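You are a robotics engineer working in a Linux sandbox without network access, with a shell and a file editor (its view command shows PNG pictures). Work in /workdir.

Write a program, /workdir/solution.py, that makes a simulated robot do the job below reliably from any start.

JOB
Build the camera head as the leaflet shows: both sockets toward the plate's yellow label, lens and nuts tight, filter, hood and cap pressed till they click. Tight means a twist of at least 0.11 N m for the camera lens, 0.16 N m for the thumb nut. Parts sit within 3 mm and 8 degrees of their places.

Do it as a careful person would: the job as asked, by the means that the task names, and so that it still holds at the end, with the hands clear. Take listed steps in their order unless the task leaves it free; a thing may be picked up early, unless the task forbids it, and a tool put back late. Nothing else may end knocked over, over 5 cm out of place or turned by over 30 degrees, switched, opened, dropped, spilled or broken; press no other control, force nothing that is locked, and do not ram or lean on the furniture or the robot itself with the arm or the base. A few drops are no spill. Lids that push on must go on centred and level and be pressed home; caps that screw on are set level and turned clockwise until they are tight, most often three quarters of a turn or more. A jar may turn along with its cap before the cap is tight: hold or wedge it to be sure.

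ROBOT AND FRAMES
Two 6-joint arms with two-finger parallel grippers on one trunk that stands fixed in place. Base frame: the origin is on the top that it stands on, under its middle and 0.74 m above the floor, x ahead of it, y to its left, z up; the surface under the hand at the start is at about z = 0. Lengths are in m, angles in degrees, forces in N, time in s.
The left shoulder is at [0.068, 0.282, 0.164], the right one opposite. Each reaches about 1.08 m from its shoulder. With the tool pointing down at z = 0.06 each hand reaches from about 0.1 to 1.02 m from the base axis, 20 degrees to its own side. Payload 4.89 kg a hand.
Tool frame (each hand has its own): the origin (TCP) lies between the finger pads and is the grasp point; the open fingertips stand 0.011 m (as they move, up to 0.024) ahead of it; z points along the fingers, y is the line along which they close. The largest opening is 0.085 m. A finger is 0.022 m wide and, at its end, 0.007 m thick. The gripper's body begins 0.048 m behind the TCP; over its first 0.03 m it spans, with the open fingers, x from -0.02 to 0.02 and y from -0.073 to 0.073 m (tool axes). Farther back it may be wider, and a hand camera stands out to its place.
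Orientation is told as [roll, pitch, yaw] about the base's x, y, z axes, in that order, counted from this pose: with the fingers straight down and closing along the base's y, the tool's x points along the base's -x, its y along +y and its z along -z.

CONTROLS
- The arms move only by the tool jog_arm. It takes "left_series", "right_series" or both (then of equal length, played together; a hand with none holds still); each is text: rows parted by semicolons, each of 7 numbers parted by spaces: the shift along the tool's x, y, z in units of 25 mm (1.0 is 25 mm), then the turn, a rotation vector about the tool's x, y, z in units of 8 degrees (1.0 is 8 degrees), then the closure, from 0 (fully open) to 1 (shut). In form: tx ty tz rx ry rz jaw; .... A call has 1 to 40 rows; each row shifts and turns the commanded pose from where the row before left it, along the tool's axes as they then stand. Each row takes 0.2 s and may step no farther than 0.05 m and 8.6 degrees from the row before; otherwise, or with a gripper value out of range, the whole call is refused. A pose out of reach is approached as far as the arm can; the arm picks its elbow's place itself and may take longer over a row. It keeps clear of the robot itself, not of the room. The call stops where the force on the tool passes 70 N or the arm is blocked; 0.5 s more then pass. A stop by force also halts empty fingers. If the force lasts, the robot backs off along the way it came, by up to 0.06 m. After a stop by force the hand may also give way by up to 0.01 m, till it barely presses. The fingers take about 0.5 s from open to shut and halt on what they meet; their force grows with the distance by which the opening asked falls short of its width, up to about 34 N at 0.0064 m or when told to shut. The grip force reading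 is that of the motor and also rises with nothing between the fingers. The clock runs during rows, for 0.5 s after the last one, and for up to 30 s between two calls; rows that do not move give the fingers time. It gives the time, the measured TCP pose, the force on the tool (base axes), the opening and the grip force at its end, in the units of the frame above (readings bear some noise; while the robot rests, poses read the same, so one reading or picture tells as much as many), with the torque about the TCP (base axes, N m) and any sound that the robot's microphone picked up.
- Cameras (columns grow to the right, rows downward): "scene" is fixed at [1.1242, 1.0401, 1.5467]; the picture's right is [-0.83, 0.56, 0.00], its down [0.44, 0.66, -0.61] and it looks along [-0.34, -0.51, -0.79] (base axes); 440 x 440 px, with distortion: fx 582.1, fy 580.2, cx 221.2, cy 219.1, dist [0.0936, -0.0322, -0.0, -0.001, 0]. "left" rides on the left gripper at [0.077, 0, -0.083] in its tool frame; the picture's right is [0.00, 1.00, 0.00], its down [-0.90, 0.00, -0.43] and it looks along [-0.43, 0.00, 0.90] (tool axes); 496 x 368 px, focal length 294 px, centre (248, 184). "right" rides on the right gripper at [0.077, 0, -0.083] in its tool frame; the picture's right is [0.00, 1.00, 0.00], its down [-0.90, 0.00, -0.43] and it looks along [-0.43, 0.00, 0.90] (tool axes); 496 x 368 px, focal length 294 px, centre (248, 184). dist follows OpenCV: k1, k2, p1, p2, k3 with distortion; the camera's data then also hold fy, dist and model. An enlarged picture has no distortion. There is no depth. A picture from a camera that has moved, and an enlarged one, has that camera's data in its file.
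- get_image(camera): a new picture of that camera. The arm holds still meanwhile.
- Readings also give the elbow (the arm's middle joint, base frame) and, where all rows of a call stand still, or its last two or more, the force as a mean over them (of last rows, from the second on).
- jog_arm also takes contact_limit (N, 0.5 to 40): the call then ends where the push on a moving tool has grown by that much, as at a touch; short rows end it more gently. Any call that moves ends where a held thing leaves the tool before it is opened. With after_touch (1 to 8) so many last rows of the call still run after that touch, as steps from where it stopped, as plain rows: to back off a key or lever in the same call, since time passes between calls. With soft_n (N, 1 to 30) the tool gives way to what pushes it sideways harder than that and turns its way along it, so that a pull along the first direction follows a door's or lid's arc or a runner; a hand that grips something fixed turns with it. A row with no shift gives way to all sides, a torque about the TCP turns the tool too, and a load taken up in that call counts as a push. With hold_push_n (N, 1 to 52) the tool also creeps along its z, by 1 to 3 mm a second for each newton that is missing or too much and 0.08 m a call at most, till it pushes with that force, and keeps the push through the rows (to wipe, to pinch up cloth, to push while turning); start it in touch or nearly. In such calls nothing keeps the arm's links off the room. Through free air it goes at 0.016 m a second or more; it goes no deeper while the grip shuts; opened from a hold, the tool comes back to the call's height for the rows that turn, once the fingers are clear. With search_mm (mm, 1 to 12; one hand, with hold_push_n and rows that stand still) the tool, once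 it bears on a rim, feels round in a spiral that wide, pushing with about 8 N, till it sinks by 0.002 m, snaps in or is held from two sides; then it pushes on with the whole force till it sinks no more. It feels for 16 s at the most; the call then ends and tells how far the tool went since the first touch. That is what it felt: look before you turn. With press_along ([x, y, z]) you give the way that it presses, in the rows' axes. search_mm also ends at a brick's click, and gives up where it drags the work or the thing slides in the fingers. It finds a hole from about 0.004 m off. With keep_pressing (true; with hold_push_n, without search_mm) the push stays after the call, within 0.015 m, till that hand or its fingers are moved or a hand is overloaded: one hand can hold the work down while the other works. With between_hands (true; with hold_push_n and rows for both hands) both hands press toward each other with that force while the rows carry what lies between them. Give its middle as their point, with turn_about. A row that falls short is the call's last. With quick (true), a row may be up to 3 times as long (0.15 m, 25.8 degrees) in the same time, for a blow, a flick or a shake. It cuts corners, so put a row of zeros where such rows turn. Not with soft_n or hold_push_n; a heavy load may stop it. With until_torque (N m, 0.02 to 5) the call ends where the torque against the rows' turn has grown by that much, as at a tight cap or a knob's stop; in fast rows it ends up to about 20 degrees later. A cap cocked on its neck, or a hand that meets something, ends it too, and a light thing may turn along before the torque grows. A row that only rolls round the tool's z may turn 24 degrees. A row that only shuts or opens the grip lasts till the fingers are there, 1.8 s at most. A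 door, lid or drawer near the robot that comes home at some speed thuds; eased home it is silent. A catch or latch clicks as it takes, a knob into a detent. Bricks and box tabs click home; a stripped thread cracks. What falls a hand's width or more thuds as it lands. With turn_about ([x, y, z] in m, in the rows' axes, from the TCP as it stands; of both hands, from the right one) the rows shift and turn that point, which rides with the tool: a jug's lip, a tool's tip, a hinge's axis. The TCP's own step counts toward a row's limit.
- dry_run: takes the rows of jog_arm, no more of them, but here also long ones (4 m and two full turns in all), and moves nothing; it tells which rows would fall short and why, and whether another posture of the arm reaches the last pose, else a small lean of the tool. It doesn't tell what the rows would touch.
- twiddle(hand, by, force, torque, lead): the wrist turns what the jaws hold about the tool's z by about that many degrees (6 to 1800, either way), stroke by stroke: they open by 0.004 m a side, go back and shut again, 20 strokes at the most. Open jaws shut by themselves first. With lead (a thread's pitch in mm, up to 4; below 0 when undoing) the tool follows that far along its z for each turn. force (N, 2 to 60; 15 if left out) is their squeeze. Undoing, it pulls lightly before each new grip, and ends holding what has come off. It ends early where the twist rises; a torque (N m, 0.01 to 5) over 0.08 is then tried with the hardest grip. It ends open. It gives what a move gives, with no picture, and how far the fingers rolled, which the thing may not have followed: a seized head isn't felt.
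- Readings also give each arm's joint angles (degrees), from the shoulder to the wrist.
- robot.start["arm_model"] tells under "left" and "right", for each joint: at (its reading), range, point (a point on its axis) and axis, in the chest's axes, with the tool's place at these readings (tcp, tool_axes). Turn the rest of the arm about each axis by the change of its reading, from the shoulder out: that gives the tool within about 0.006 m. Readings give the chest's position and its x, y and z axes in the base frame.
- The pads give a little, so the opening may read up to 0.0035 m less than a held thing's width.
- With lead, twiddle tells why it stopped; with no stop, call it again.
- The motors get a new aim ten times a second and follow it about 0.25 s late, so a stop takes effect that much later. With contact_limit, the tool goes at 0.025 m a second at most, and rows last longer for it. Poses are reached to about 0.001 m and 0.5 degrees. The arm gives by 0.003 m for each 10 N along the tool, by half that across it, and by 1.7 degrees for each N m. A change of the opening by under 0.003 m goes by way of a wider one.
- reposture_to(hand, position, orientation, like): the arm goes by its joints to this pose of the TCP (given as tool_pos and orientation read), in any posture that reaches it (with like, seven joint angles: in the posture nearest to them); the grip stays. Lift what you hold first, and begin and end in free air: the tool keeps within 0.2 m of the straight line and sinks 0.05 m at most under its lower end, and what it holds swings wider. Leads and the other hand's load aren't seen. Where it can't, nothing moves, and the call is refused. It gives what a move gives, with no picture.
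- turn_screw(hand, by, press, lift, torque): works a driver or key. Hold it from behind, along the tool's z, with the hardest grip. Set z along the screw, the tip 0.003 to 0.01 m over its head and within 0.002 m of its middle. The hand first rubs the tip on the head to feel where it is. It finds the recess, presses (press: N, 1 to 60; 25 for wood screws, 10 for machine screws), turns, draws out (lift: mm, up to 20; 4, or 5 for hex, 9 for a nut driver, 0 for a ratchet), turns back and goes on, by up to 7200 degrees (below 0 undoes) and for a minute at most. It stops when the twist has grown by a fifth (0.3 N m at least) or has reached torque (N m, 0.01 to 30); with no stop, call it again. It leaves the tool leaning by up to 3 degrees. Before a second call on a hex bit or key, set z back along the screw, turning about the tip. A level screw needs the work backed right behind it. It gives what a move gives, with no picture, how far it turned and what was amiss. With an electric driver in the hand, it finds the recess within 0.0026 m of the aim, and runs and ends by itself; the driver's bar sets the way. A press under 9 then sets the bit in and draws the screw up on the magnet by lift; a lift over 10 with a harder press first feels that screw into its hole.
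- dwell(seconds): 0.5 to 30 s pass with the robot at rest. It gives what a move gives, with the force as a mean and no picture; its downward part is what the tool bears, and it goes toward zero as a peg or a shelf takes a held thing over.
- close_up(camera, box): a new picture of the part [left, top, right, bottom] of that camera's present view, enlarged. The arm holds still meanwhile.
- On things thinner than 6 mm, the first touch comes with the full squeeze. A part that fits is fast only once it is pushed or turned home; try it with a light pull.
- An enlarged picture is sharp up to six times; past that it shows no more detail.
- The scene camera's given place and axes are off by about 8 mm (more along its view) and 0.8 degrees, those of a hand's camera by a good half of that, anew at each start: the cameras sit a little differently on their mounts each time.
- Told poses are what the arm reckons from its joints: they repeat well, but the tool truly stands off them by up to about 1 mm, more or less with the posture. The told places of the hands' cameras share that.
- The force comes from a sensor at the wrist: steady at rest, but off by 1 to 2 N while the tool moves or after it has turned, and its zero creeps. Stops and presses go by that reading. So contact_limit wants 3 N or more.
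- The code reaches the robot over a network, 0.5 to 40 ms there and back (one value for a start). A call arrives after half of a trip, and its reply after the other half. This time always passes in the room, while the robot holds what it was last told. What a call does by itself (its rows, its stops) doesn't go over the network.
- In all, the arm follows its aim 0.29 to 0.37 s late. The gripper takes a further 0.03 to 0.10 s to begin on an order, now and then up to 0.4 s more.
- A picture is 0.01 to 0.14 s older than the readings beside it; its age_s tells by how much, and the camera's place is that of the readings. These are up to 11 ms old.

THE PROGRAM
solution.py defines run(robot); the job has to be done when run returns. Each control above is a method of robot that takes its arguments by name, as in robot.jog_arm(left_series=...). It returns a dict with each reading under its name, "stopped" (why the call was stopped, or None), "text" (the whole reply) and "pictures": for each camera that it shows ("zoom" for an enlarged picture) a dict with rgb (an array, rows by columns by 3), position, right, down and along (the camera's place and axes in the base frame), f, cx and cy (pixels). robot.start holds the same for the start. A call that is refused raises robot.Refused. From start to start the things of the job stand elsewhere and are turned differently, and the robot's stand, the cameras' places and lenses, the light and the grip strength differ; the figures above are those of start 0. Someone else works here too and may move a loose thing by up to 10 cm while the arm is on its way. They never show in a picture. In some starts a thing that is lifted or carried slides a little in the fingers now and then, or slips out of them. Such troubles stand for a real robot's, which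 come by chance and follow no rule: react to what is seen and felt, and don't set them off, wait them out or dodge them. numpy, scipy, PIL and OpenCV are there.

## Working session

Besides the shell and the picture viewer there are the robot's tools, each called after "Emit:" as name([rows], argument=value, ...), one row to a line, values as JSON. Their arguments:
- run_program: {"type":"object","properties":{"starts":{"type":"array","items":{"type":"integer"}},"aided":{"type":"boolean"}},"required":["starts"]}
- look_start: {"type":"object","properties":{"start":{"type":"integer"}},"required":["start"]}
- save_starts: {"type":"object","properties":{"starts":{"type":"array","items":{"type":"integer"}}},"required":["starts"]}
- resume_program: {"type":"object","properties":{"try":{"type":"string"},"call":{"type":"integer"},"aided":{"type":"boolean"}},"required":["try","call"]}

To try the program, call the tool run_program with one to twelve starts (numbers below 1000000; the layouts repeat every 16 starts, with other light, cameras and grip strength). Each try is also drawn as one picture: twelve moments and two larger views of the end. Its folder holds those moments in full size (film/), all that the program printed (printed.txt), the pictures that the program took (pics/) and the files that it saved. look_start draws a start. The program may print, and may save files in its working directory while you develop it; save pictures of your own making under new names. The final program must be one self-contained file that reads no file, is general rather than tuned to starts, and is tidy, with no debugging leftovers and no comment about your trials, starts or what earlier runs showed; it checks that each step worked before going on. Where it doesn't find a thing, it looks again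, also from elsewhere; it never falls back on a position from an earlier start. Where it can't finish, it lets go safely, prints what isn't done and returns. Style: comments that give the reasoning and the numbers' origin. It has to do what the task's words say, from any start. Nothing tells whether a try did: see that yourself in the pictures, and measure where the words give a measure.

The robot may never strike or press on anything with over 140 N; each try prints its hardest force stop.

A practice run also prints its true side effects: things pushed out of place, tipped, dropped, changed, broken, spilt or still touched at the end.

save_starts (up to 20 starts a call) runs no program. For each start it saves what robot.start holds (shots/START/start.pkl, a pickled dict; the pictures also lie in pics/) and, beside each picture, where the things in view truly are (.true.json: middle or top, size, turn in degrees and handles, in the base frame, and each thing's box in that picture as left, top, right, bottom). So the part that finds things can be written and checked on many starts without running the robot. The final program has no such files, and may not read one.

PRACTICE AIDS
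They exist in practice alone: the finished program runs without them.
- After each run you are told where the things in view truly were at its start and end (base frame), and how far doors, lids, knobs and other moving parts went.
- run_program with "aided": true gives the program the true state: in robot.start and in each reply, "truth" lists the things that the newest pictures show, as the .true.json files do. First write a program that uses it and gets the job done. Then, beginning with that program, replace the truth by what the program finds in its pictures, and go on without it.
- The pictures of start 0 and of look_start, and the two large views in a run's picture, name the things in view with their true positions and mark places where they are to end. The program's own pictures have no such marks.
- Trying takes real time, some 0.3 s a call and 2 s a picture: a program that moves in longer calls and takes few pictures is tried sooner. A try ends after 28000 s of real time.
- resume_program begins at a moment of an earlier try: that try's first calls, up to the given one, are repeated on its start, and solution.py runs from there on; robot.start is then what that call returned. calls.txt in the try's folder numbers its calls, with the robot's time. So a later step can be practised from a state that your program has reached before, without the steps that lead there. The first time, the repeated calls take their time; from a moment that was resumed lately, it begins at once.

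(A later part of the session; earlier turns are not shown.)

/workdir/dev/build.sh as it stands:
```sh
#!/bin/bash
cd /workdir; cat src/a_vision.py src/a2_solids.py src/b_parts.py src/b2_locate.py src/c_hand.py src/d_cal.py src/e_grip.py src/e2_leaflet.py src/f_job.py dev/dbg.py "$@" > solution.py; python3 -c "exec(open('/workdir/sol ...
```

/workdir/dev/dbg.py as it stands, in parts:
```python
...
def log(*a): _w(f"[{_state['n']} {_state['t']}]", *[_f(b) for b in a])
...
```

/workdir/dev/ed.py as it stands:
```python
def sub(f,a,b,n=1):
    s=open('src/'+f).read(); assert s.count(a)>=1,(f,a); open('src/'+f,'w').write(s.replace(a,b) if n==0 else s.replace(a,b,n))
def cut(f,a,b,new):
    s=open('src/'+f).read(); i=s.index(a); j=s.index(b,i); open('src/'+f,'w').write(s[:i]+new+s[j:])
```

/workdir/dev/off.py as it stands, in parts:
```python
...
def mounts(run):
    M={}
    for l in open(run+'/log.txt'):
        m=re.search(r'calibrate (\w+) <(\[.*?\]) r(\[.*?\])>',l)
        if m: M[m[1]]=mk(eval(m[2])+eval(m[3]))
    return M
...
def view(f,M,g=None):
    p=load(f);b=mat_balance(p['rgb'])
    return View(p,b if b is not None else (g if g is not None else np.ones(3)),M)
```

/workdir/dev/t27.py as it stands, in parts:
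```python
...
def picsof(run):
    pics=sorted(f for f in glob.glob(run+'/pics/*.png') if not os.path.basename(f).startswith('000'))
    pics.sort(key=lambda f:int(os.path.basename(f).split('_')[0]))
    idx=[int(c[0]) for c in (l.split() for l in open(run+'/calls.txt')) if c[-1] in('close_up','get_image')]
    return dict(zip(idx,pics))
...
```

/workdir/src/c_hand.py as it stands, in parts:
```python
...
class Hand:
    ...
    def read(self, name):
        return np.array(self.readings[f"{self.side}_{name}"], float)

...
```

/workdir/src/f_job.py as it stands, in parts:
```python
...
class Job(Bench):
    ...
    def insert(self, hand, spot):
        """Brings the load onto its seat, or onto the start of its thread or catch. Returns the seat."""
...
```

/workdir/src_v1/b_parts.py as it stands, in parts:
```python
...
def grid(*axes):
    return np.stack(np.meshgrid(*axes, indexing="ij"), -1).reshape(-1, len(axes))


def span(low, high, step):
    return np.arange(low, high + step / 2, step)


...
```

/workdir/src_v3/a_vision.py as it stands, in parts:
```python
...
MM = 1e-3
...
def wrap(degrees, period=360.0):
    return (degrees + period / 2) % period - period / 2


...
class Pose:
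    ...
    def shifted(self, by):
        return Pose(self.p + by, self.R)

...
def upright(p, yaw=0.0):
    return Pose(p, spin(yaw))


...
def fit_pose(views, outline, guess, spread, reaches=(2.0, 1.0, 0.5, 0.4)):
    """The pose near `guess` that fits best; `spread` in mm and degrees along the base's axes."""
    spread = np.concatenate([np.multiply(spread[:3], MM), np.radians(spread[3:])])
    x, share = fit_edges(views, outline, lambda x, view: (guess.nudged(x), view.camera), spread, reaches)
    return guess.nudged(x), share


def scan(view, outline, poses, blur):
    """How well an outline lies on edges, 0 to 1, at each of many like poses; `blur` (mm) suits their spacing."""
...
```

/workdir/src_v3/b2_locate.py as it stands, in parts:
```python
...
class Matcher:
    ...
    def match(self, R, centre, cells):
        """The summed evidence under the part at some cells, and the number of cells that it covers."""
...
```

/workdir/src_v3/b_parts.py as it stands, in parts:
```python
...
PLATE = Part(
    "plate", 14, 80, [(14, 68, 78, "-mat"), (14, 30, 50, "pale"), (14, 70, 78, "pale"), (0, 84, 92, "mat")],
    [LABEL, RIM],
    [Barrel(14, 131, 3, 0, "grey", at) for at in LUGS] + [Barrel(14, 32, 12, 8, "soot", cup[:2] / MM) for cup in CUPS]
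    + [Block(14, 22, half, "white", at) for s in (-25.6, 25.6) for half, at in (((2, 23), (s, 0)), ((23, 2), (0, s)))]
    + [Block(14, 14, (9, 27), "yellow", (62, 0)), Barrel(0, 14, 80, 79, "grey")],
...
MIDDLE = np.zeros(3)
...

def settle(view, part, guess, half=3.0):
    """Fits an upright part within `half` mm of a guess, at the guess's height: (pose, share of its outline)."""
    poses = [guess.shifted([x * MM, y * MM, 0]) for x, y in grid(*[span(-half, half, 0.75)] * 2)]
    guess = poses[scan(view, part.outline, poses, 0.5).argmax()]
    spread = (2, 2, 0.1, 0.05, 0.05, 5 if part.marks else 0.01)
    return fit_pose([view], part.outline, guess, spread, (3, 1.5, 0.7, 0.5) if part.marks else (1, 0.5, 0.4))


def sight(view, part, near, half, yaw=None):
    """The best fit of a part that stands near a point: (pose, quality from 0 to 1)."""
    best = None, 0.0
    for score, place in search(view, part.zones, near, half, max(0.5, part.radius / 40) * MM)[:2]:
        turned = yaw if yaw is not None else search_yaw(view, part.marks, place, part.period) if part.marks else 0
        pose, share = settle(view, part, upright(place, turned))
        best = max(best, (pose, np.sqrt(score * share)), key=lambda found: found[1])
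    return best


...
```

```bash
cd /workdir && export OMP_NUM_THREADS=1 OPENBLAS_NUM_THREADS=1 && head -c 1500 dev/leaves.py; python3 - <<'EOF'
import sys; sys.path.insert(0,'dev')
from ed import *
cut('b_parts.py','def settle(','def sight(','''def settle(view, part, guess, half=3.0, swing=0):
    """Fits an upright part within `half` mm and `swing` degrees of a guess: (pose, share of its outline)."""
    for turns in (span(-swing, swing, 1), [0]) if swing else ([0],):
        poses = [guess.shifted([x * MM, y * MM, 0]) for x, y in grid(*[span(-half, half, 0.75)] * 2)]
        guess = poses[scan(view, part.outline, poses, 0.5).argmax()]
        poses = [guess @ upright(MIDDLE, yaw) for yaw in turns]
        guess = poses[scan(view, part.outline, poses, 0.7).argmax()]
    spread = (2, 2, 0.1, 0.05, 0.05, 5 if part.marks else 0.01)
    return fit_pose([view], part.outline, guess, spread, (3, 1.5, 0.7, 0.5) if part.marks else (1, 0.5, 0.4))


''')
EOF
dev/build.sh; cat > dev/t30.py <<'EOF'
__name__='x'
exec(open('dev/t27.py').read())
import time
rng=np.random.default_rng(0); res={'plate':[], 'watch':[]}; t0=time.time()
for run in sys.argv[1:]:
    P=picsof(run);M=mounts(run);side=None
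    for l in open(run+'/log.txt'):
        m=re.match(r' +\(\d+ \S+\) (\w)',l)
        if m: side={'l':'left','r':'right'}[m[1]]
        m=re.match(r'\[(\d+) (\S+)\] (plate|watch) <(\[.*?\]) r(\[.*?\])> (\S+)',l)
        if m:
            s=side if m[3]=='plate' else {'left':'right','right':'left'}[side]
            v=view(P[int(m[1])],M[s]);pl=mk(eval(m[4])+eval(m[5]));pl=upright(pl.p*[1,1,0],pl.yaw)
            g=upright(pl.p+np.r_[rng.uniform(-3,3,2),0]*MM,pl.yaw+rng.uniform(-18,18))
            po,sh=settle(v,PLATE,g,4.5,35)
            e=(np.linalg.norm((po.p-pl.p)[:2])/MM,wrap(po.yaw-pl.yaw),sh,float(m[6]))
            res[m[3]].append(e)
            if e[0]>.6 or abs(e[1])>.6: print(run[-12:],m[1],m[3],np.round(e,2))
for k,v in res.items(): v=np.array(v);print(k,len(v),np.percentile(np.abs(v[:,:2]),[50,90],axis=0).round(2).tolist(),np.percentile(v[:,2],[0,5,25]).round(2))
print(time.time()-t0)
EOF
python3 dev/t30.py runs/043_* runs/030_* runs/029_*
```

```text
exec(open('dev/t21.py').read().split("if __name__")[0])
def mkleaf(x0,y0,x1,y1): return upright(np.array([x0+x1,y0+y1,0])/2*MM,-np.degrees(np.arctan2(x1-x0,y1-y0)))
LEAF={13:mkleaf(335,-134,272,281),14:mkleaf(318,-163,266,254),6:mkleaf(300,-104,262,314),0:upright([.268,.01,0],3.3)}
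for run,(a,c,y0,y1) in pickle.load(open('dev/leaf.pkl','rb')).items():
    y0=y1-.42/np.hypot(1,a)
    LEAF.setdefault(int(run.split('start')[1])%16,mkleaf((a*y0+c)/MM,y0/MM,(a*y1+c)/MM,y1/MM))
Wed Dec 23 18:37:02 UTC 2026
043_start507 81 watch [0.61 0.   0.68 0.68]
043_start507 104 watch [ 0.61 -0.    0.47  0.49]
043_start507 182 watch [0.84 0.88 0.32 0.29]
043_start507 365 watch [0.59 9.7  0.35 0.37]
043_start508 98 plate [  0.32 -12.5    0.89   0.53]
043_start508 107 watch [  0.35 -11.84   0.66   0.44]
043_start508 115 plate [  0.27 -11.     0.86   0.56]
043_start508 119 plate [ 0.04 -8.48  0.9   0.55]
043_start508 127 watch [ 0.72 -0.03  0.74  0.77]
043_start508 186 plate [ 0.07 -5.23  0.9   0.61]
043_start508 194 watch [0.68 0.06 0.79 0.79]
043_start508 267 watch [0.66 0.01 0.78 0.8 ]
043_start508 287 watch [0.71 0.04 0.73 0.77]
043_start508 390 watch [0.66 0.04 0.6  0.61]
043_start508 409 watch [0.66 0.08 0.46 0.47]
043_start508 427 watch [0.74 0.07 0.51 0.51]
043_start508 450 watch [0.71 0.04 0.49 0.48]
043_start508 473 watch [0.7  0.08 0.39 0.4 ]
043_start508 499 watch [0.47 4.16 0.38 0.43]
043_start508 516 watch [0.26 8.15 0.34 0.38]
043_start509 132 watch [0.9  0.01 0.8  0.81]
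043_start509 150 watch [0.92 0.07 0.67 0.66]
043_start509 236 watch [ 0.89 -0.02  0.53  0.54]
043_start509 285 watch [ 0.89 -0.02  0.56  0.56]
043_start509 303 watch [0.98 0.02 0.55 0.56]
043_start509 356 watch [0.93 0.01 0.56 0.56]
043_start509 409 watch [0.95 0.   0.52 0.51]
043_start509 435 watch [0.41 1.85 0.3  0.35]
043_start509 452 watch [0.23 9.42 0.28 0.28]
043_start510 144 watch [0.63 0.01 0.68 0.68]
043_start510 162 watch [0.67 0.05 0.59 0.59]
043_start510 243 watch [0.66 0.07 0.51 0.51]
043_start510 292 watch [0.69 0.02 0.34 0.34]
043_start510 310 watch [0.72 0.05 0.46 0.46]
043_start510 333 watch [0.61 0.1  0.39 0.39]
043_start510 356 watch [0.62 0.06 0.36 0.36]
043_start510 399 watch [  4.3  -13.93   0.26   0.3 ]
030_start405 351 watch [  2.12 -10.89   0.25   0.3 ]
030_start405 407 watch [ 0.46 46.03  0.39  0.37]
030_start405 430 watch [ 5.94 16.57  0.26  0.29]
030_start405 453 watch [0.94 3.17 0.25 0.31]
030_start405 496 watch [  0.1  -37.68   0.25   0.32]
030_start411 70 watch [ 0.63 -0.01  0.47  0.47]
030_start411 102 plate [  0.23 -11.41   0.87   0.53]
030_start411 111 watch [ 0.61 -9.98  0.48  0.41]
030_start411 119 plate [  0.2  -10.42   0.87   0.54]
030_start411 123 plate [ 0.15 -8.78  0.89  0.57]
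030_start411 131 watch [ 0.23 -6.88  0.69  0.38]
030_start411 191 plate [ 0.17 -6.32  0.89  0.61]
030_start411 340 watch [  0.68 -38.55   0.28   0.28]
030_start411 359 watch [0.62 0.09 0.71 0.72]
030_start411 418 watch [7.42 6.89 0.29 0.63]
030_start411 507 watch [ 0.88 -6.56  0.36  0.34]
030_start413 147 watch [0.63 0.05 0.7  0.71]
030_start413 165 watch [0.64 0.07 0.65 0.65]
030_start413 266 watch [0.62 0.02 0.69 0.69]
030_start413 484 watch [ 3.33 13.43  0.27  0.25]
030_start413 501 watch [ 0.23 -5.91  0.32  0.28]
030_start414 84 watch [1.   0.07 0.64 0.63]
030_start414 102 watch [ 0.96 -0.    0.8   0.77]
030_start414 125 watch [1.04 0.04 0.62 0.63]
030_start414 184 watch [0.98 0.05 0.68 0.68]
030_start414 203 watch [0.99 0.05 0.58 0.58]
030_start414 222 watch [0.99 0.05 0.67 0.67]
030_start414 383 watch [ 0.84 11.06  0.3   0.36]
030_start414 400 watch [  5.13 -15.57   0.25   0.32]
029_start400 275 watch [ 1.1  -0.8   0.29  0.4 ]
029_start400 293 watch [0.6  0.08 0.42 0.42]
029_start400 316 watch [ 0.83 -0.6   0.31  0.38]
029_start400 339 watch [ 1.13 -0.84  0.29  0.4 ]
029_start400 365 watch [0.31 6.14 0.38 0.33]
029_start400 382 watch [0.21 7.12 0.34 0.43]
029_start406 456 watch [ 0.53 -4.66  0.41  0.47]
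029_start406 473 watch [ 0.41 18.44  0.41  0.44]
029_start413 66 watch [ 0.78 -0.08  0.6   0.59]
029_start413 84 watch [ 0.76 -0.07  0.67  0.68]
029_start413 129 watch [0.74 0.   0.62 0.61]
029_start413 188 watch [ 0.8  -0.07  0.73  0.73]
029_start413 207 watch [ 0.72 -0.05  0.55  0.55]
029_start413 226 watch [ 0.79 -0.07  0.72  0.72]
029_start414 127 watch [ 0.66 -0.03  0.71  0.71]
029_start414 145 watch [ 0.62 -0.02  0.63  0.64]
plate 238 [[0.18, 0.04], [0.32, 0.08]] [0.46 0.51 0.58]
watch 175 [[0.49, 0.05], [0.93, 6.75]] [0.25 0.28 0.47]
21.04416251182556
```

```bash
cd /workdir && export OMP_NUM_THREADS=1 OPENBLAS_NUM_THREADS=1 && grep -h -m2 " twi" runs/043_start508/log.txt runs/030_start411/log.txt | cut -c1-420; for r in runs/02[5-9]_*/ runs/030_*/ runs/043_*/; do [ -f $r/log.txt ] && awk -v r=$r '/\] plate/{match($0,/r\[[^]]*\]/); split(substr($0,RSTART+2,RLENGTH-3),a,","); y=a[3]+0; if(t==1){printf " %.1f", y-y0; t=0}; y0=y} / twi/{t=1; match($0,/T=\[[^]]*\]/); split(substr($0,RSTART+3,RLENGTH-4),b,",")} END{print "  " r}' $r/log.txt; done; sed -i 's/(plate|watch)/(plate)/; s/4.5,35)/4.5,SW)/; s/^rng=/SW=int(sys.argv.pop(1)); rng=/; s/rng.uniform(-18,18)/rng.uniform(-SW+14,SW-14)/; s/, .watch.:\[\]//' dev/t30.py; python3 dev/t30.py 90 runs/043_* runs/030_* runs/029_* runs/026_* runs/025_* | tail -22
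```

```text
    (94 209.3) r twi{'hand': 'right', 'by': 1200, 'force': 20, 'torque': 0.1463, 'lead': 1.0} p=[474.0, 71.5, 111.4] o=[-0.7, 0.1, -114.1] F=[-0.2, 0.4, -0.1] w=52.1 fingers rolled: 890.0 T=[-0.07, -0.04, 0.01]
    (95 244.3) r twi{'hand': 'right', 'by': 1200, 'force': 20, 'torque': 0.1463, 'lead': 1.0} p=[474.1, 70.9, 111.9] o=[0.6, 0.4, 10.6] F=[0.1, 0.4, -0.8] w=52.1 fingers rolled: 209.0 | stopped: the twist at the wrist rose to the torque asked for T=[-0.06, -0.02, 0.08]
    (98 215.5) r twi{'hand': 'right', 'by': 1200, 'force': 20, 'torque': 0.1463, 'lead': 1.0} p=[482.0, 109.9, 110.9] o=[-0.2, -0.8, -112.2] F=[0.7, -0.5, 0.7] w=52.0 fingers rolled: 890.0 T=[0.06, 0.1, 0.0]
    (99 249.4) r twi{'hand': 'right', 'by': 1200, 'force': 20, 'torque': 0.1463, 'lead': 1.0} p=[482.2, 110.2, 110.9] o=[-0.3, 0.3, 17.1] F=[0.0, -2.5, 5.2] w=52.0 fingers rolled: 210.0 | stopped: the twist at the wrist rose to the torque asked for T=[0.22, -0.05, 0.01]
 -1.2 0.2 -0.3 -0.4  runs/025_start301/
  runs/025_start302/
  runs/025_start303/
 -1.8 0.3 -0.7 -0.4  runs/025_start304/
 -3.3 0.2 -0.6 -0.1  runs/026_start305/
 -0.9 0.3 -0.4  runs/026_start306/
 -7.4 0.4 -0.6 0.8  runs/026_start307/
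 -4.0 0.0 -0.2 0.1  runs/026_start308/
 -3.3 0.8 -0.4 -0.3  runs/026_start309/
 -4.7 0.2 0.2 -0.7  runs/026_start310/
 -6.2 0.6 -0.4 -0.2  runs/026_start311/
 -2.9 0.7 -0.6 -0.1  runs/026_start312/
  runs/027_start1/
  runs/027_start13/
  runs/027_start14/
  runs/027_start6/
  runs/028_start0/
  runs/028_start14/
 -1.7 0.2 -0.6 -0.2  runs/029_start400/
 -0.2 0.3 -0.2 -0.6  runs/029_start406/
 -4.1 0.4 -0.5  runs/029_start413/
 -4.9  runs/029_start414/
 -5.6 0.2 -0.3 0.5  runs/030_start405/
 -0.9 0.4 -0.2 -0.3  runs/030_start411/
 -0.1 0.7 -0.2 -0.6  runs/030_start413/
 -4.0 0.4 -0.2 -0.3  runs/030_start414/
 -6.7 -0.1 0.0 -1.0  runs/043_start507/
 -0.4 0.0 -0.2 0.3  runs/043_start508/
 -3.3 0.0 -0.4 -0.9  runs/043_start509/
 -3.5 0.2 -0.3 -0.6  runs/043_start510/
043_start508 98 plate [  0.32 -12.5    0.89   0.53]
043_start508 115 plate [  0.27 -11.01   0.86   0.56]
043_start508 119 plate [ 0.04 -8.49  0.9   0.55]
043_start508 186 plate [ 0.07 -5.23  0.9   0.61]
030_start411 102 plate [  0.23 -11.41   0.87   0.53]
030_start411 119 plate [  0.2  -10.42   0.87   0.54]
030_start411 123 plate [ 0.15 -8.78  0.89  0.57]
030_start411 191 plate [ 0.17 -6.32  0.89  0.61]
026_start312 150 plate [ 0.33 -5.09  0.89  0.58]
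plate 482 [[0.2, 0.03], [0.33, 0.08]] [0.46 0.5  0.58]
28.954086780548096
```

```bash
cd /workdir && wc -l src/*.py && cat dev/build.sh dev/dbg.py dev/ed.py && cat src/a_vision.py src/a2_solids.py
```

```text
   64 src/a2_solids.py
  324 src/a_vision.py
  181 src/b2_locate.py
  167 src/b_parts.py
  192 src/c_hand.py
   49 src/d_cal.py
   45 src/e2_leaflet.py
  150 src/e_grip.py
  705 src/f_job.py
 1877 total
#!/bin/bash
cd /workdir; cat src/a_vision.py src/a2_solids.py src/b_parts.py src/b2_locate.py src/c_hand.py src/d_cal.py src/e_grip.py src/e2_leaflet.py src/f_job.py dev/dbg.py "$@" > solution.py; python3 -c "exec(open('/workdir/solution.py').read())"; date


def _f(a):
    if isinstance(a, Pose):
        return f"<{(a.p/MM).round(1).tolist()} r{Rotation.from_matrix(a.R).as_rotvec(degrees=True).round(1).tolist()}>"
    if isinstance(a, np.ndarray): return str(a.round(2).tolist())
    if isinstance(a, (float, np.floating)): return f"{a:.2f}"
    if isinstance(a, (list, tuple)): return "(" + " ".join(_f(b) for b in a) + ")"
    return str(a)
_state = {"n": 0, "t": 0}
def _w(*a):
    with open("log.txt", "a") as f: print(*a, file=f)
def log(*a): _w(f"[{_state['n']} {_state['t']}]", *[_f(b) for b in a])
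_call = Hand.call
def call(self, control, **arguments):
    r = _call(self, control, **arguments)
    _state["n"] += 1; _state["t"] = r.get("t", _state["t"])
    if "truth" in r: _state["truth"] = r["truth"]
    extra = [l for l in r["text"].split("\n") if l.startswith(("heard", "stopped", "fingers", "row", "note", "fell"))]
    if control not in ("get_image", "close_up"):
        opt = {k: v for k, v in arguments.items() if not k.endswith("series")}
        p = self.pose
        _w(f"    ({_state['n']} {r['t']}) {self.side[0]} {control[:3]}{opt if opt else ''} p={_f((p.p/MM).round(1))} o={_f(self.read('orientation'))} F={_f(self.read('ft_force'))} w={self.opening:.1f}", " | ".join(e[:110] for e in extra), r["text"].replace("\n"," ")[:0] if control!="twiddle" else "T="+_f(self.read("torque")))
    return r
Hand.call = call
def sub(f,a,b,n=1):
    s=open('src/'+f).read(); assert s.count(a)>=1,(f,a); open('src/'+f,'w').write(s.replace(a,b) if n==0 else s.replace(a,b,n))
def cut(f,a,b,new):
    s=open('src/'+f).read(); i=s.index(a); j=s.index(b,i); open('src/'+f,'w').write(s[:i]+new+s[j:])
from dataclasses import dataclass
from functools import cache

import cv2
import numpy as np
from scipy.ndimage import gaussian_filter1d
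from scipy.optimize import least_squares
from scipy.spatial.transform import Rotation

MM = 1e-3
UP = np.array([0.0, 0.0, 1.0])


# ---------------------------------------------------------------- poses

def turn(vector):
    return Rotation.from_rotvec(vector).as_matrix()


def spin(degrees):
    return turn(UP * np.radians(degrees))


def wrap(degrees, period=360.0):
    return (degrees + period / 2) % period - period / 2


def heading(degrees):
    return np.array([np.cos(np.radians(degrees)), np.sin(np.radians(degrees)), 0.0])


class Pose:
    """A rigid frame: origin p (m) and axes as the columns of R."""

    def __init__(self, p=(0, 0, 0), R=np.eye(3)):
        self.p, self.R = np.array(p, float), np.array(R, float)

    def __matmul__(self, other):
        return Pose(self(other.p), self.R @ other.R)

    def __call__(self, points):
        return np.asarray(points, float) @ self.R.T + self.p

    def inv(self):
        return Pose(-self.p @ self.R, self.R.T)

    def shifted(self, by):
        return Pose(self.p + by, self.R)

    def nudged(self, x):
        """Shifted by x[:3] and turned about its own origin by x[3:6], both in the outer axes."""
        return Pose(self.p + x[:3], turn(x[3:6]) @ self.R)

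    @property
    def yaw(self):
        return np.degrees(np.arctan2(self.R[1, 0], self.R[0, 0]))

    @property
    def tilt(self):
        return np.degrees(np.arccos(np.clip(self.R[2, 2], -1, 1)))


def upright(p, yaw=0.0):
    return Pose(p, spin(yaw))


# ---------------------------------------------------------------- pictures

# Colour differences that an edge shows from its inner to its outer side.
BRIGHT = np.array([1, 1, 1]) / 3
DARK = -BRIGHT
YELLOW = np.array([0.5, 0.5, -1.0])
RED = np.array([1.0, -0.5, -0.5])
BLUE = np.array([-0.3, -0.7, 1.0])
OFF_MAT = np.array([1.0, -1.3, 0.3])      # blind to grey, so shadows and glints count little
ANY = np.zeros(3)
MAT_COLOUR = np.array([88.0, 138.0, 110.0])   # the mat under neutral light; pictures are balanced to it


def ramp(value, low, high):
    return np.clip((value - low) / (high - low), 0, 1)


def mat_balance(rgb):
    """Gains that give the green mat its usual colour, or None where little of it shows."""
    pixels = rgb[::3, ::3].reshape(-1, 3).astype(float)
    r, g, b = pixels.T
    green = (g > 1.2 * r) & (g > b) & (g > 40)
    return MAT_COLOUR / np.median(pixels[green], axis=0) if green.mean() > 0.15 else None


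class View:
    """One picture with its camera. `mount` is the camera's true pose in its told frame."""

    def __init__(self, picture, gains, mount=Pose()):
        self.raw, self.image = picture["rgb"].astype(np.float32), (picture["rgb"] * gains).astype(np.float32)
        u, _, vt = np.linalg.svd(np.column_stack([picture[k] for k in ("right", "down", "along")]))
        self.told = Pose(picture["position"], u @ vt)
        self.camera = self.told @ mount
        self.f = picture["f"]
        self.centre = np.array([picture["cx"], picture["cy"]]) - 0.5   # told from the picture's corner
        self.hidden = np.zeros(self.image.shape[:2], bool)      # pixels that belong to known things
        self._classes = None

    def pixels(self, points, camera=None):
        camera = camera or self.camera
        d = (points - camera.p) @ camera.R
        return self.centre + self.f * d[..., :2] / np.maximum(d[..., 2:], 1e-3)

    def inside(self, uv, margin=3):
        height, width = self.image.shape[:2]
        within = (uv > margin).all(-1) & (uv < [width - 1 - margin, height - 1 - margin]).all(-1)
        u, v = (uv * within[..., None]).astype(int).T
        return within & ~self.hidden[v, u].T

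    def classes(self, name):
        """How well each pixel fits a colour class, 0 to 1; a leading '-' asks for the opposite."""
        if self._classes is None:
            # In bright light a coloured face clips in its main channel; that is made good by a quarter.
            clipped = ramp(self.raw, 240, 255) * ramp(-self.raw.min(2, keepdims=True), -215, -185)
            r, g, b = cv2.split(cv2.GaussianBlur(self.image * (1 + clipped / 4), (0, 0), 0.6))
            light = (r + g + b) / 3
            green = (g - r) / (g + r + 20)        # 0.2 on the mat, 0 on grey things
            blue = ramp((b - g) / (b + g + 20), 0.06, 0.15)
            warm = ramp(-green, 0.08, 0.2)
            yellow = ramp((np.minimum(r, g) - b) / (light + 20), 0.2, 0.4) * (1 - warm)
            mat = ramp(green, 0.07, 0.14) * (1 - blue)
            grey = (1 - mat) * (1 - warm) * (1 - blue) * (1 - yellow)
            black = ramp(-light, -115, -90) * (1 - warm) * (1 - ramp(green, 0.1, 0.18))
            self._classes = {
                "mat": mat, "blue": blue, "red": warm, "grey": grey, "metal": (1 - mat) * (1 - blue),
                "yellow": yellow * ramp(light, 90, 120),
                "brass": ramp((g - b) / (g + b + 20), 0.17, 0.27) * ramp(green, -0.25, -0.18),
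                "dark": ramp(-light, -105, -80), "light": light / 255,
                "navy": np.maximum(blue, ramp((b - r) / (b + r + 20), 0.2, 0.3)),       # blue that mirrors the mat
                "black": black,
                "soot": np.maximum(black, ramp(-light, -60, -45)),      # black sides mirror the mat a little
                "pale": grey * ramp(light, 45, 75),
                "white": (1 - mat) * (1 - warm) * (1 - blue) * ramp(light, 125, 160),
            }
        return 1 - self._classes[name[1:]] if name[0] == "-" else self._classes[name]

    def sample(self, name, points):
        """The class's value at points of the room; 0 where they lie outside the picture."""
        uv = self.pixels(points).astype(np.float32).reshape(-1, points.shape[-2], 2)
        values = cv2.remap(self.classes(name), uv[..., 0], uv[..., 1], cv2.INTER_LINEAR)
        return values.reshape(points.shape[:-1])


def search(view, zones, centre, half, cell):
    """Places near `centre` where an upright part shows its rings of colour: [(score, point)], best first.

    Each zone (z, inner radius, outer radius, class; mm) is read in the level plane at its own
    height, which undoes the perspective. The score is the geometric mean over the zones.
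    """
    rim = int(max(zone[2] for zone in zones) * MM / cell) + 1
    nx, ny = (np.broadcast_to(half, 2) / cell).astype(int) + rim
    gx, gy = np.meshgrid(np.arange(-nx, nx + 1) * cell, np.arange(-ny, ny + 1) * cell, indexing="ij")
    radius = np.hypot(*np.mgrid[-rim:rim + 1, -rim:rim + 1]) * cell / MM
    score = 1.0
    for z, inner, outer, name in zones:
        plane = np.dstack([gx, gy, np.full_like(gx, z * MM)]) + centre
        ring = ((radius >= inner) & (radius <= outer)).astype(np.float32)
        mean = cv2.filter2D(view.sample(name, plane), -1, ring / ring.sum(), borderType=cv2.BORDER_CONSTANT)
        score = score * np.maximum(mean, 0)
    score = score[rim:-rim, rim:-rim] ** (1 / len(zones))
    gx, gy = gx[rim:-rim, rim:-rim], gy[rim:-rim, rim:-rim]
    found = []
    while len(found) < 20 and score.max() > 0.3:
        i = np.unravel_index(score.argmax(), score.shape)
        found.append((float(score[i]), centre + [gx[i], gy[i], 0]))
        score[np.hypot(gx - gx[i], gy - gy[i]) < rim * cell] = 0
    return found


def search_yaw(view, marks, place, period=360):
    """The turn of an upright part at which its marks (x, y, z, radius, class; mm) show best."""
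    yaws = np.arange(-period / 2, period / 2, 1.0)
    turns = np.array([spin(a) for a in yaws])
    pattern = np.array([[0, 0, 0]] + [r * heading(a) for r in (0.5, 1) for a in range(0, 360, 45)])
    score = 0
    for x, y, z, radius, name in marks:
        points = ([x, y, z] + radius * pattern) * MM
        score = score + view.sample(name, np.einsum("aij,nj->ani", turns, points) + place).mean(1)
    return yaws[gaussian_filter1d(score, 1.5, mode="wrap").argmax()]


# ---------------------------------------------------------------- fitting outlines
# An outline is an array of edge points: place (3), tangent (3; the inner side lies to its left),
# the normal of the face that must look at the camera (3), and the colour difference (3).
NEAR, FAR = 1, -1


def edge_points(places, tangents, faces, colour):
    n = len(places)
    return np.hstack([places * MM] + [np.broadcast_to(a, (n, 3)) for a in (tangents, faces, colour)])


def circle(radius, z, colour, half=0, at=(0, 0), n=48):
    """A level circle (mm); `half` keeps only the side NEAR to the camera or FAR from it."""
    out = np.array([heading(a) for a in (np.arange(n) + 0.5) * 360 / n])
    return edge_points(radius * out + [at[0], at[1], z], np.cross(UP, out), half * out if half else UP, colour)


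def line(a, b, colour, n, face=UP):
    a, b = np.array(a, float), np.array(b, float)
    return edge_points(a + (b - a) * np.linspace(0.12, 0.88, n)[:, None], (b - a) / np.linalg.norm(b - a),
                       face, colour)


def rectangle(x0, x1, y0, y1, z, colour, pitch=3.5):
    corners = np.array([[x0, y0, z], [x1, y0, z], [x1, y1, z], [x0, y1, z], [x0, y0, z]], float)
    return np.vstack([line(a, b, colour, max(2, int(np.linalg.norm(b - a) / pitch)))
                      for a, b in zip(corners, corners[1:])])


def flanks(radius, z0, z1, colour, eye, at=(0, 0), n=16):
    """The two contour lines of an upright cylinder (mm) as seen from `eye` (m, in the part's frame)."""
    dx, dy = eye[:2] / MM - at
    if np.hypot(dx, dy) < 2 * radius:
        return np.zeros((0, 12))
    toward, apart = np.degrees(np.arctan2(dy, dx)), np.degrees(np.arccos(radius / np.hypot(dx, dy)))
    lines = []
    for sign, ends in ((1, (z0, z1)), (-1, (z1, z0))):
        foot = radius * heading(toward + sign * apart) + [at[0], at[1], 0]
        lines.append(line(foot + UP * ends[0], foot + UP * ends[1], colour, n, heading(toward)))
    return np.vstack(lines)


def find_edges(view, camera, pose, outline, reach):
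    """Looks across each outline point, `reach` pixels either way, for the edge that belongs to it."""
    places = pose(outline[:, :3])
    uv = view.pixels(places, camera)
    along = view.pixels(places + 0.1 * MM * outline[:, 3:6] @ pose.R.T, camera) - uv
    along /= np.linalg.norm(along, axis=1, keepdims=True) + 1e-12
    inward = np.column_stack([along[:, 1], -along[:, 0]])
    steps = np.arange(-reach - 2, reach + 2.01, 0.5)
    profile = 0
    for k in (-1, 0, 1):
        at = (uv[:, None] + steps[:, None] * inward[:, None] + k * along[:, None]).astype(np.float32)
        profile = profile + cv2.remap(view.image, at[..., 0], at[..., 1], cv2.INTER_LINEAR,
                                      borderMode=cv2.BORDER_REPLICATE) / 3
    slope = 2 * gaussian_filter1d(profile, 1.4, axis=1, order=1)
    colour = outline[:, 9:]
    rise = np.where(colour.any(1)[:, None], (slope * colour[:, None]).sum(2), np.linalg.norm(slope, axis=2) / 2)
    peak = np.zeros(rise.shape, bool)
    peak[:, 4:-4] = (rise[:, 4:-4] >= rise[:, 5:-3]) & (rise[:, 4:-4] > rise[:, 3:-5])
    best = np.clip((rise * peak * np.exp(-0.5 * (steps / (0.8 * reach)) ** 2)).argmax(1), 1, len(steps) - 2)
    rows = np.arange(len(best))
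    a, b, c = rise[rows, best - 1], rise[rows, best], rise[rows, best + 1]
    offset = steps[best] + 0.5 * np.clip(0.5 * (a - c) / (a - 2 * b + c - 1e-9), -1, 1)
    expected = view.inside(uv) & (((camera.p - places) * (outline[:, 6:9] @ pose.R.T)).sum(1) > 0)
    # 2.5 grey levels a pixel stands clear of the grain once three profiles are averaged.
    return uv + offset[:, None] * inward, inward, expected, expected & peak[rows, best] & (b > 2.5)


def edge_hits(view, pose, outline):
    """For each outline point that should show: whether an edge lies within 0.6 mm or a pixel of it."""
    close = max(1.0, 0.6 * MM * view.f / np.linalg.norm(pose.p - view.camera.p))
    uv, _, shown, ok = find_edges(view, view.camera, pose, outline, 2 * close)
    return (ok & (np.linalg.norm(uv - view.pixels(pose(outline[:, :3])), axis=1) < close))[shown]


def fit_edges(views, outline, unpack, spread, reaches):
    """Robust Gauss-Newton fit of an outline to the edges in some views.

    unpack(x, view) gives the part's pose and the camera's for the unknowns x; `spread` is how far
    each of them may be from zero. The search narrows through `reaches` (mm at the part).
    Returns x and the share of the expected points that lie on an edge.
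    """
    spread = np.asarray(spread, float)
    x = np.zeros(len(spread))
    for reach in reaches:
        seen, expected = [], 0
        for view in views:
            pose, camera = unpack(x, view)
            points = outline(pose.inv()(camera.p))
            scale = view.f * MM / np.linalg.norm(pose(points[:, :3].mean(0)) - camera.p)
            pixels = max(2.0, reach * scale)
            uv, inward, shown, ok = find_edges(view, camera, pose, points, pixels)
            seen.append((view, points[ok, :3], uv[ok], inward[ok], max(0.4, pixels / 5), max(0.9, 0.25 * scale)))
            expected += shown.sum()

        def misses(y):
            out = []
            for view, places, uv, inward, _, _ in seen:
                pose, camera = unpack(y, view)
                out.append(((view.pixels(pose(places), camera) - uv) * inward).sum(1))
            return np.concatenate(out)

        soft, close = (np.concatenate([np.full(len(s[1]), s[k]) for s in seen]) for k in (4, 5))
        for _ in range(4):
            r = misses(x)
            J = np.column_stack([(misses(x + 1e-6 * e) - r) / 1e-6 for e in np.eye(len(x))])
            # Neighbouring points share their errors, so each counts as good to twice `soft` only.
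            w = 1 / (1 + (r / soft) ** 2) / (2 * soft) ** 2
            x = x - np.linalg.solve(J.T * w @ J + np.diag(spread ** -2), J.T * w @ r + x / spread ** 2)
    return x, (np.abs(misses(x)) < close).sum() / max(expected, 20)


def fit_pose(views, outline, guess, spread, reaches=(2.0, 1.0, 0.5, 0.4)):
    """The pose near `guess` that fits best; `spread` in mm and degrees along the base's axes."""
    spread = np.concatenate([np.multiply(spread[:3], MM), np.radians(spread[3:])])
    x, share = fit_edges(views, outline, lambda x, view: (guess.nudged(x), view.camera), spread, reaches)
    return guess.nudged(x), share


def scan(view, outline, poses, blur):
    """How well an outline lies on edges, 0 to 1, at each of many like poses; `blur` (mm) suits their spacing."""
    middle = poses[len(poses) // 2]
    points = outline(middle.inv()(view.camera.p))
    points = points[((view.camera.p - middle(points[:, :3])) * (points[:, 6:9] @ middle.R.T)).sum(1) > 0]
    R, p = np.array([pose.R for pose in poses]), np.array([pose.p for pose in poses])
    places = points[:, :3] @ R.transpose(0, 2, 1) + p[:, None]
    uv = view.pixels(places)
    along = view.pixels(places + 0.1 * MM * points[:, 3:6] @ R.transpose(0, 2, 1)) - uv
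    sigma = max(0.8, blur * MM * view.f / np.linalg.norm(middle.p - view.camera.p))
    inward = 1.5 * sigma * along[..., ::-1] * [1, -1] / (np.linalg.norm(along, axis=2, keepdims=True) + 1e-12)
    image = cv2.GaussianBlur(view.image, (0, 0), sigma)
    inner, outer = (cv2.remap(image, at.astype(np.float32), None, cv2.INTER_LINEAR, borderMode=cv2.BORDER_REPLICATE)
                    for at in (uv + inward, uv - inward))
    step, colour = inner - outer, points[:, 9:]
    rise = np.where(colour.any(1), np.maximum((step * colour).sum(2), 0), np.linalg.norm(step, axis=2) / 2)
    return (rise / (rise + 25) * view.inside(uv)).mean(1)


# ---------------------------------------------------------------- solids
# Coarse bodies (mm) with a colour class each. They serve for parts that lie in any pose, and as obstacles.

def grid(*axes):
    return np.stack(np.meshgrid(*axes, indexing="ij"), -1).reshape(-1, len(axes))


def span(low, high, step):
    return np.arange(low, high + step / 2, step)


def fill(low, high, step):
    """Evenly spaced values that include both ends."""
    return np.linspace(low, high, int((high - low) / step) + 2)


@dataclass(eq=False)
class Barrel:
    z0: float
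    z1: float
    radius: float
    bore: float
    colour: str
    at: tuple = (0, 0)

    def depth(self, p):
        r = np.linalg.norm(p[..., :2] - self.at, axis=-1)
        return np.min([self.radius - r, r - (self.bore or -99), p[..., 2] - self.z0, self.z1 - p[..., 2]], axis=0)

    def points(self, step):
        return np.vstack([[[r * np.cos(a) + self.at[0], r * np.sin(a) + self.at[1], z]
                           for a, z in grid(fill(0, 2 * np.pi, step / max(r, step)), fill(self.z0, self.z1, step))]
                          for r in fill(self.bore, self.radius, step)])

    def edges(self, eye):
        return np.vstack([circle(r, z, ANY, at=self.at, n=int(3 * r)) for r in (self.radius, self.bore) if r
                          for z in (self.z0, self.z1)]
                         + [flanks(self.radius, self.z0, self.z1, ANY, eye, self.at, int(self.z1 - self.z0) // 2)])


@dataclass(eq=False)
class Block:
    z0: float
    z1: float
    half: tuple
    colour: str
    at: tuple = (0, 0)

    @property
    def radius(self):
        return np.hypot(*self.half)

    def depth(self, p):
        return np.min([(self.half - np.abs(p[..., :2] - self.at)).min(-1), p[..., 2] - self.z0, self.z1 - p[..., 2]], axis=0)

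    def points(self, step):
        return grid(*[fill(m - h, m + h, step) for m, h in zip(self.at, self.half)], fill(self.z0, self.z1, step))

    def edges(self, eye):
        xs, ys = ((m - h, m + h) for m, h in zip(self.at, self.half))
        return np.vstack([rectangle(*xs, *ys, z, ANY, 2) for z in (self.z0, self.z1)]
                         + [line((x, y, self.z0), (x, y, self.z1), ANY, int(self.z1 - self.z0) // 2) for x in xs for y in ys])
```

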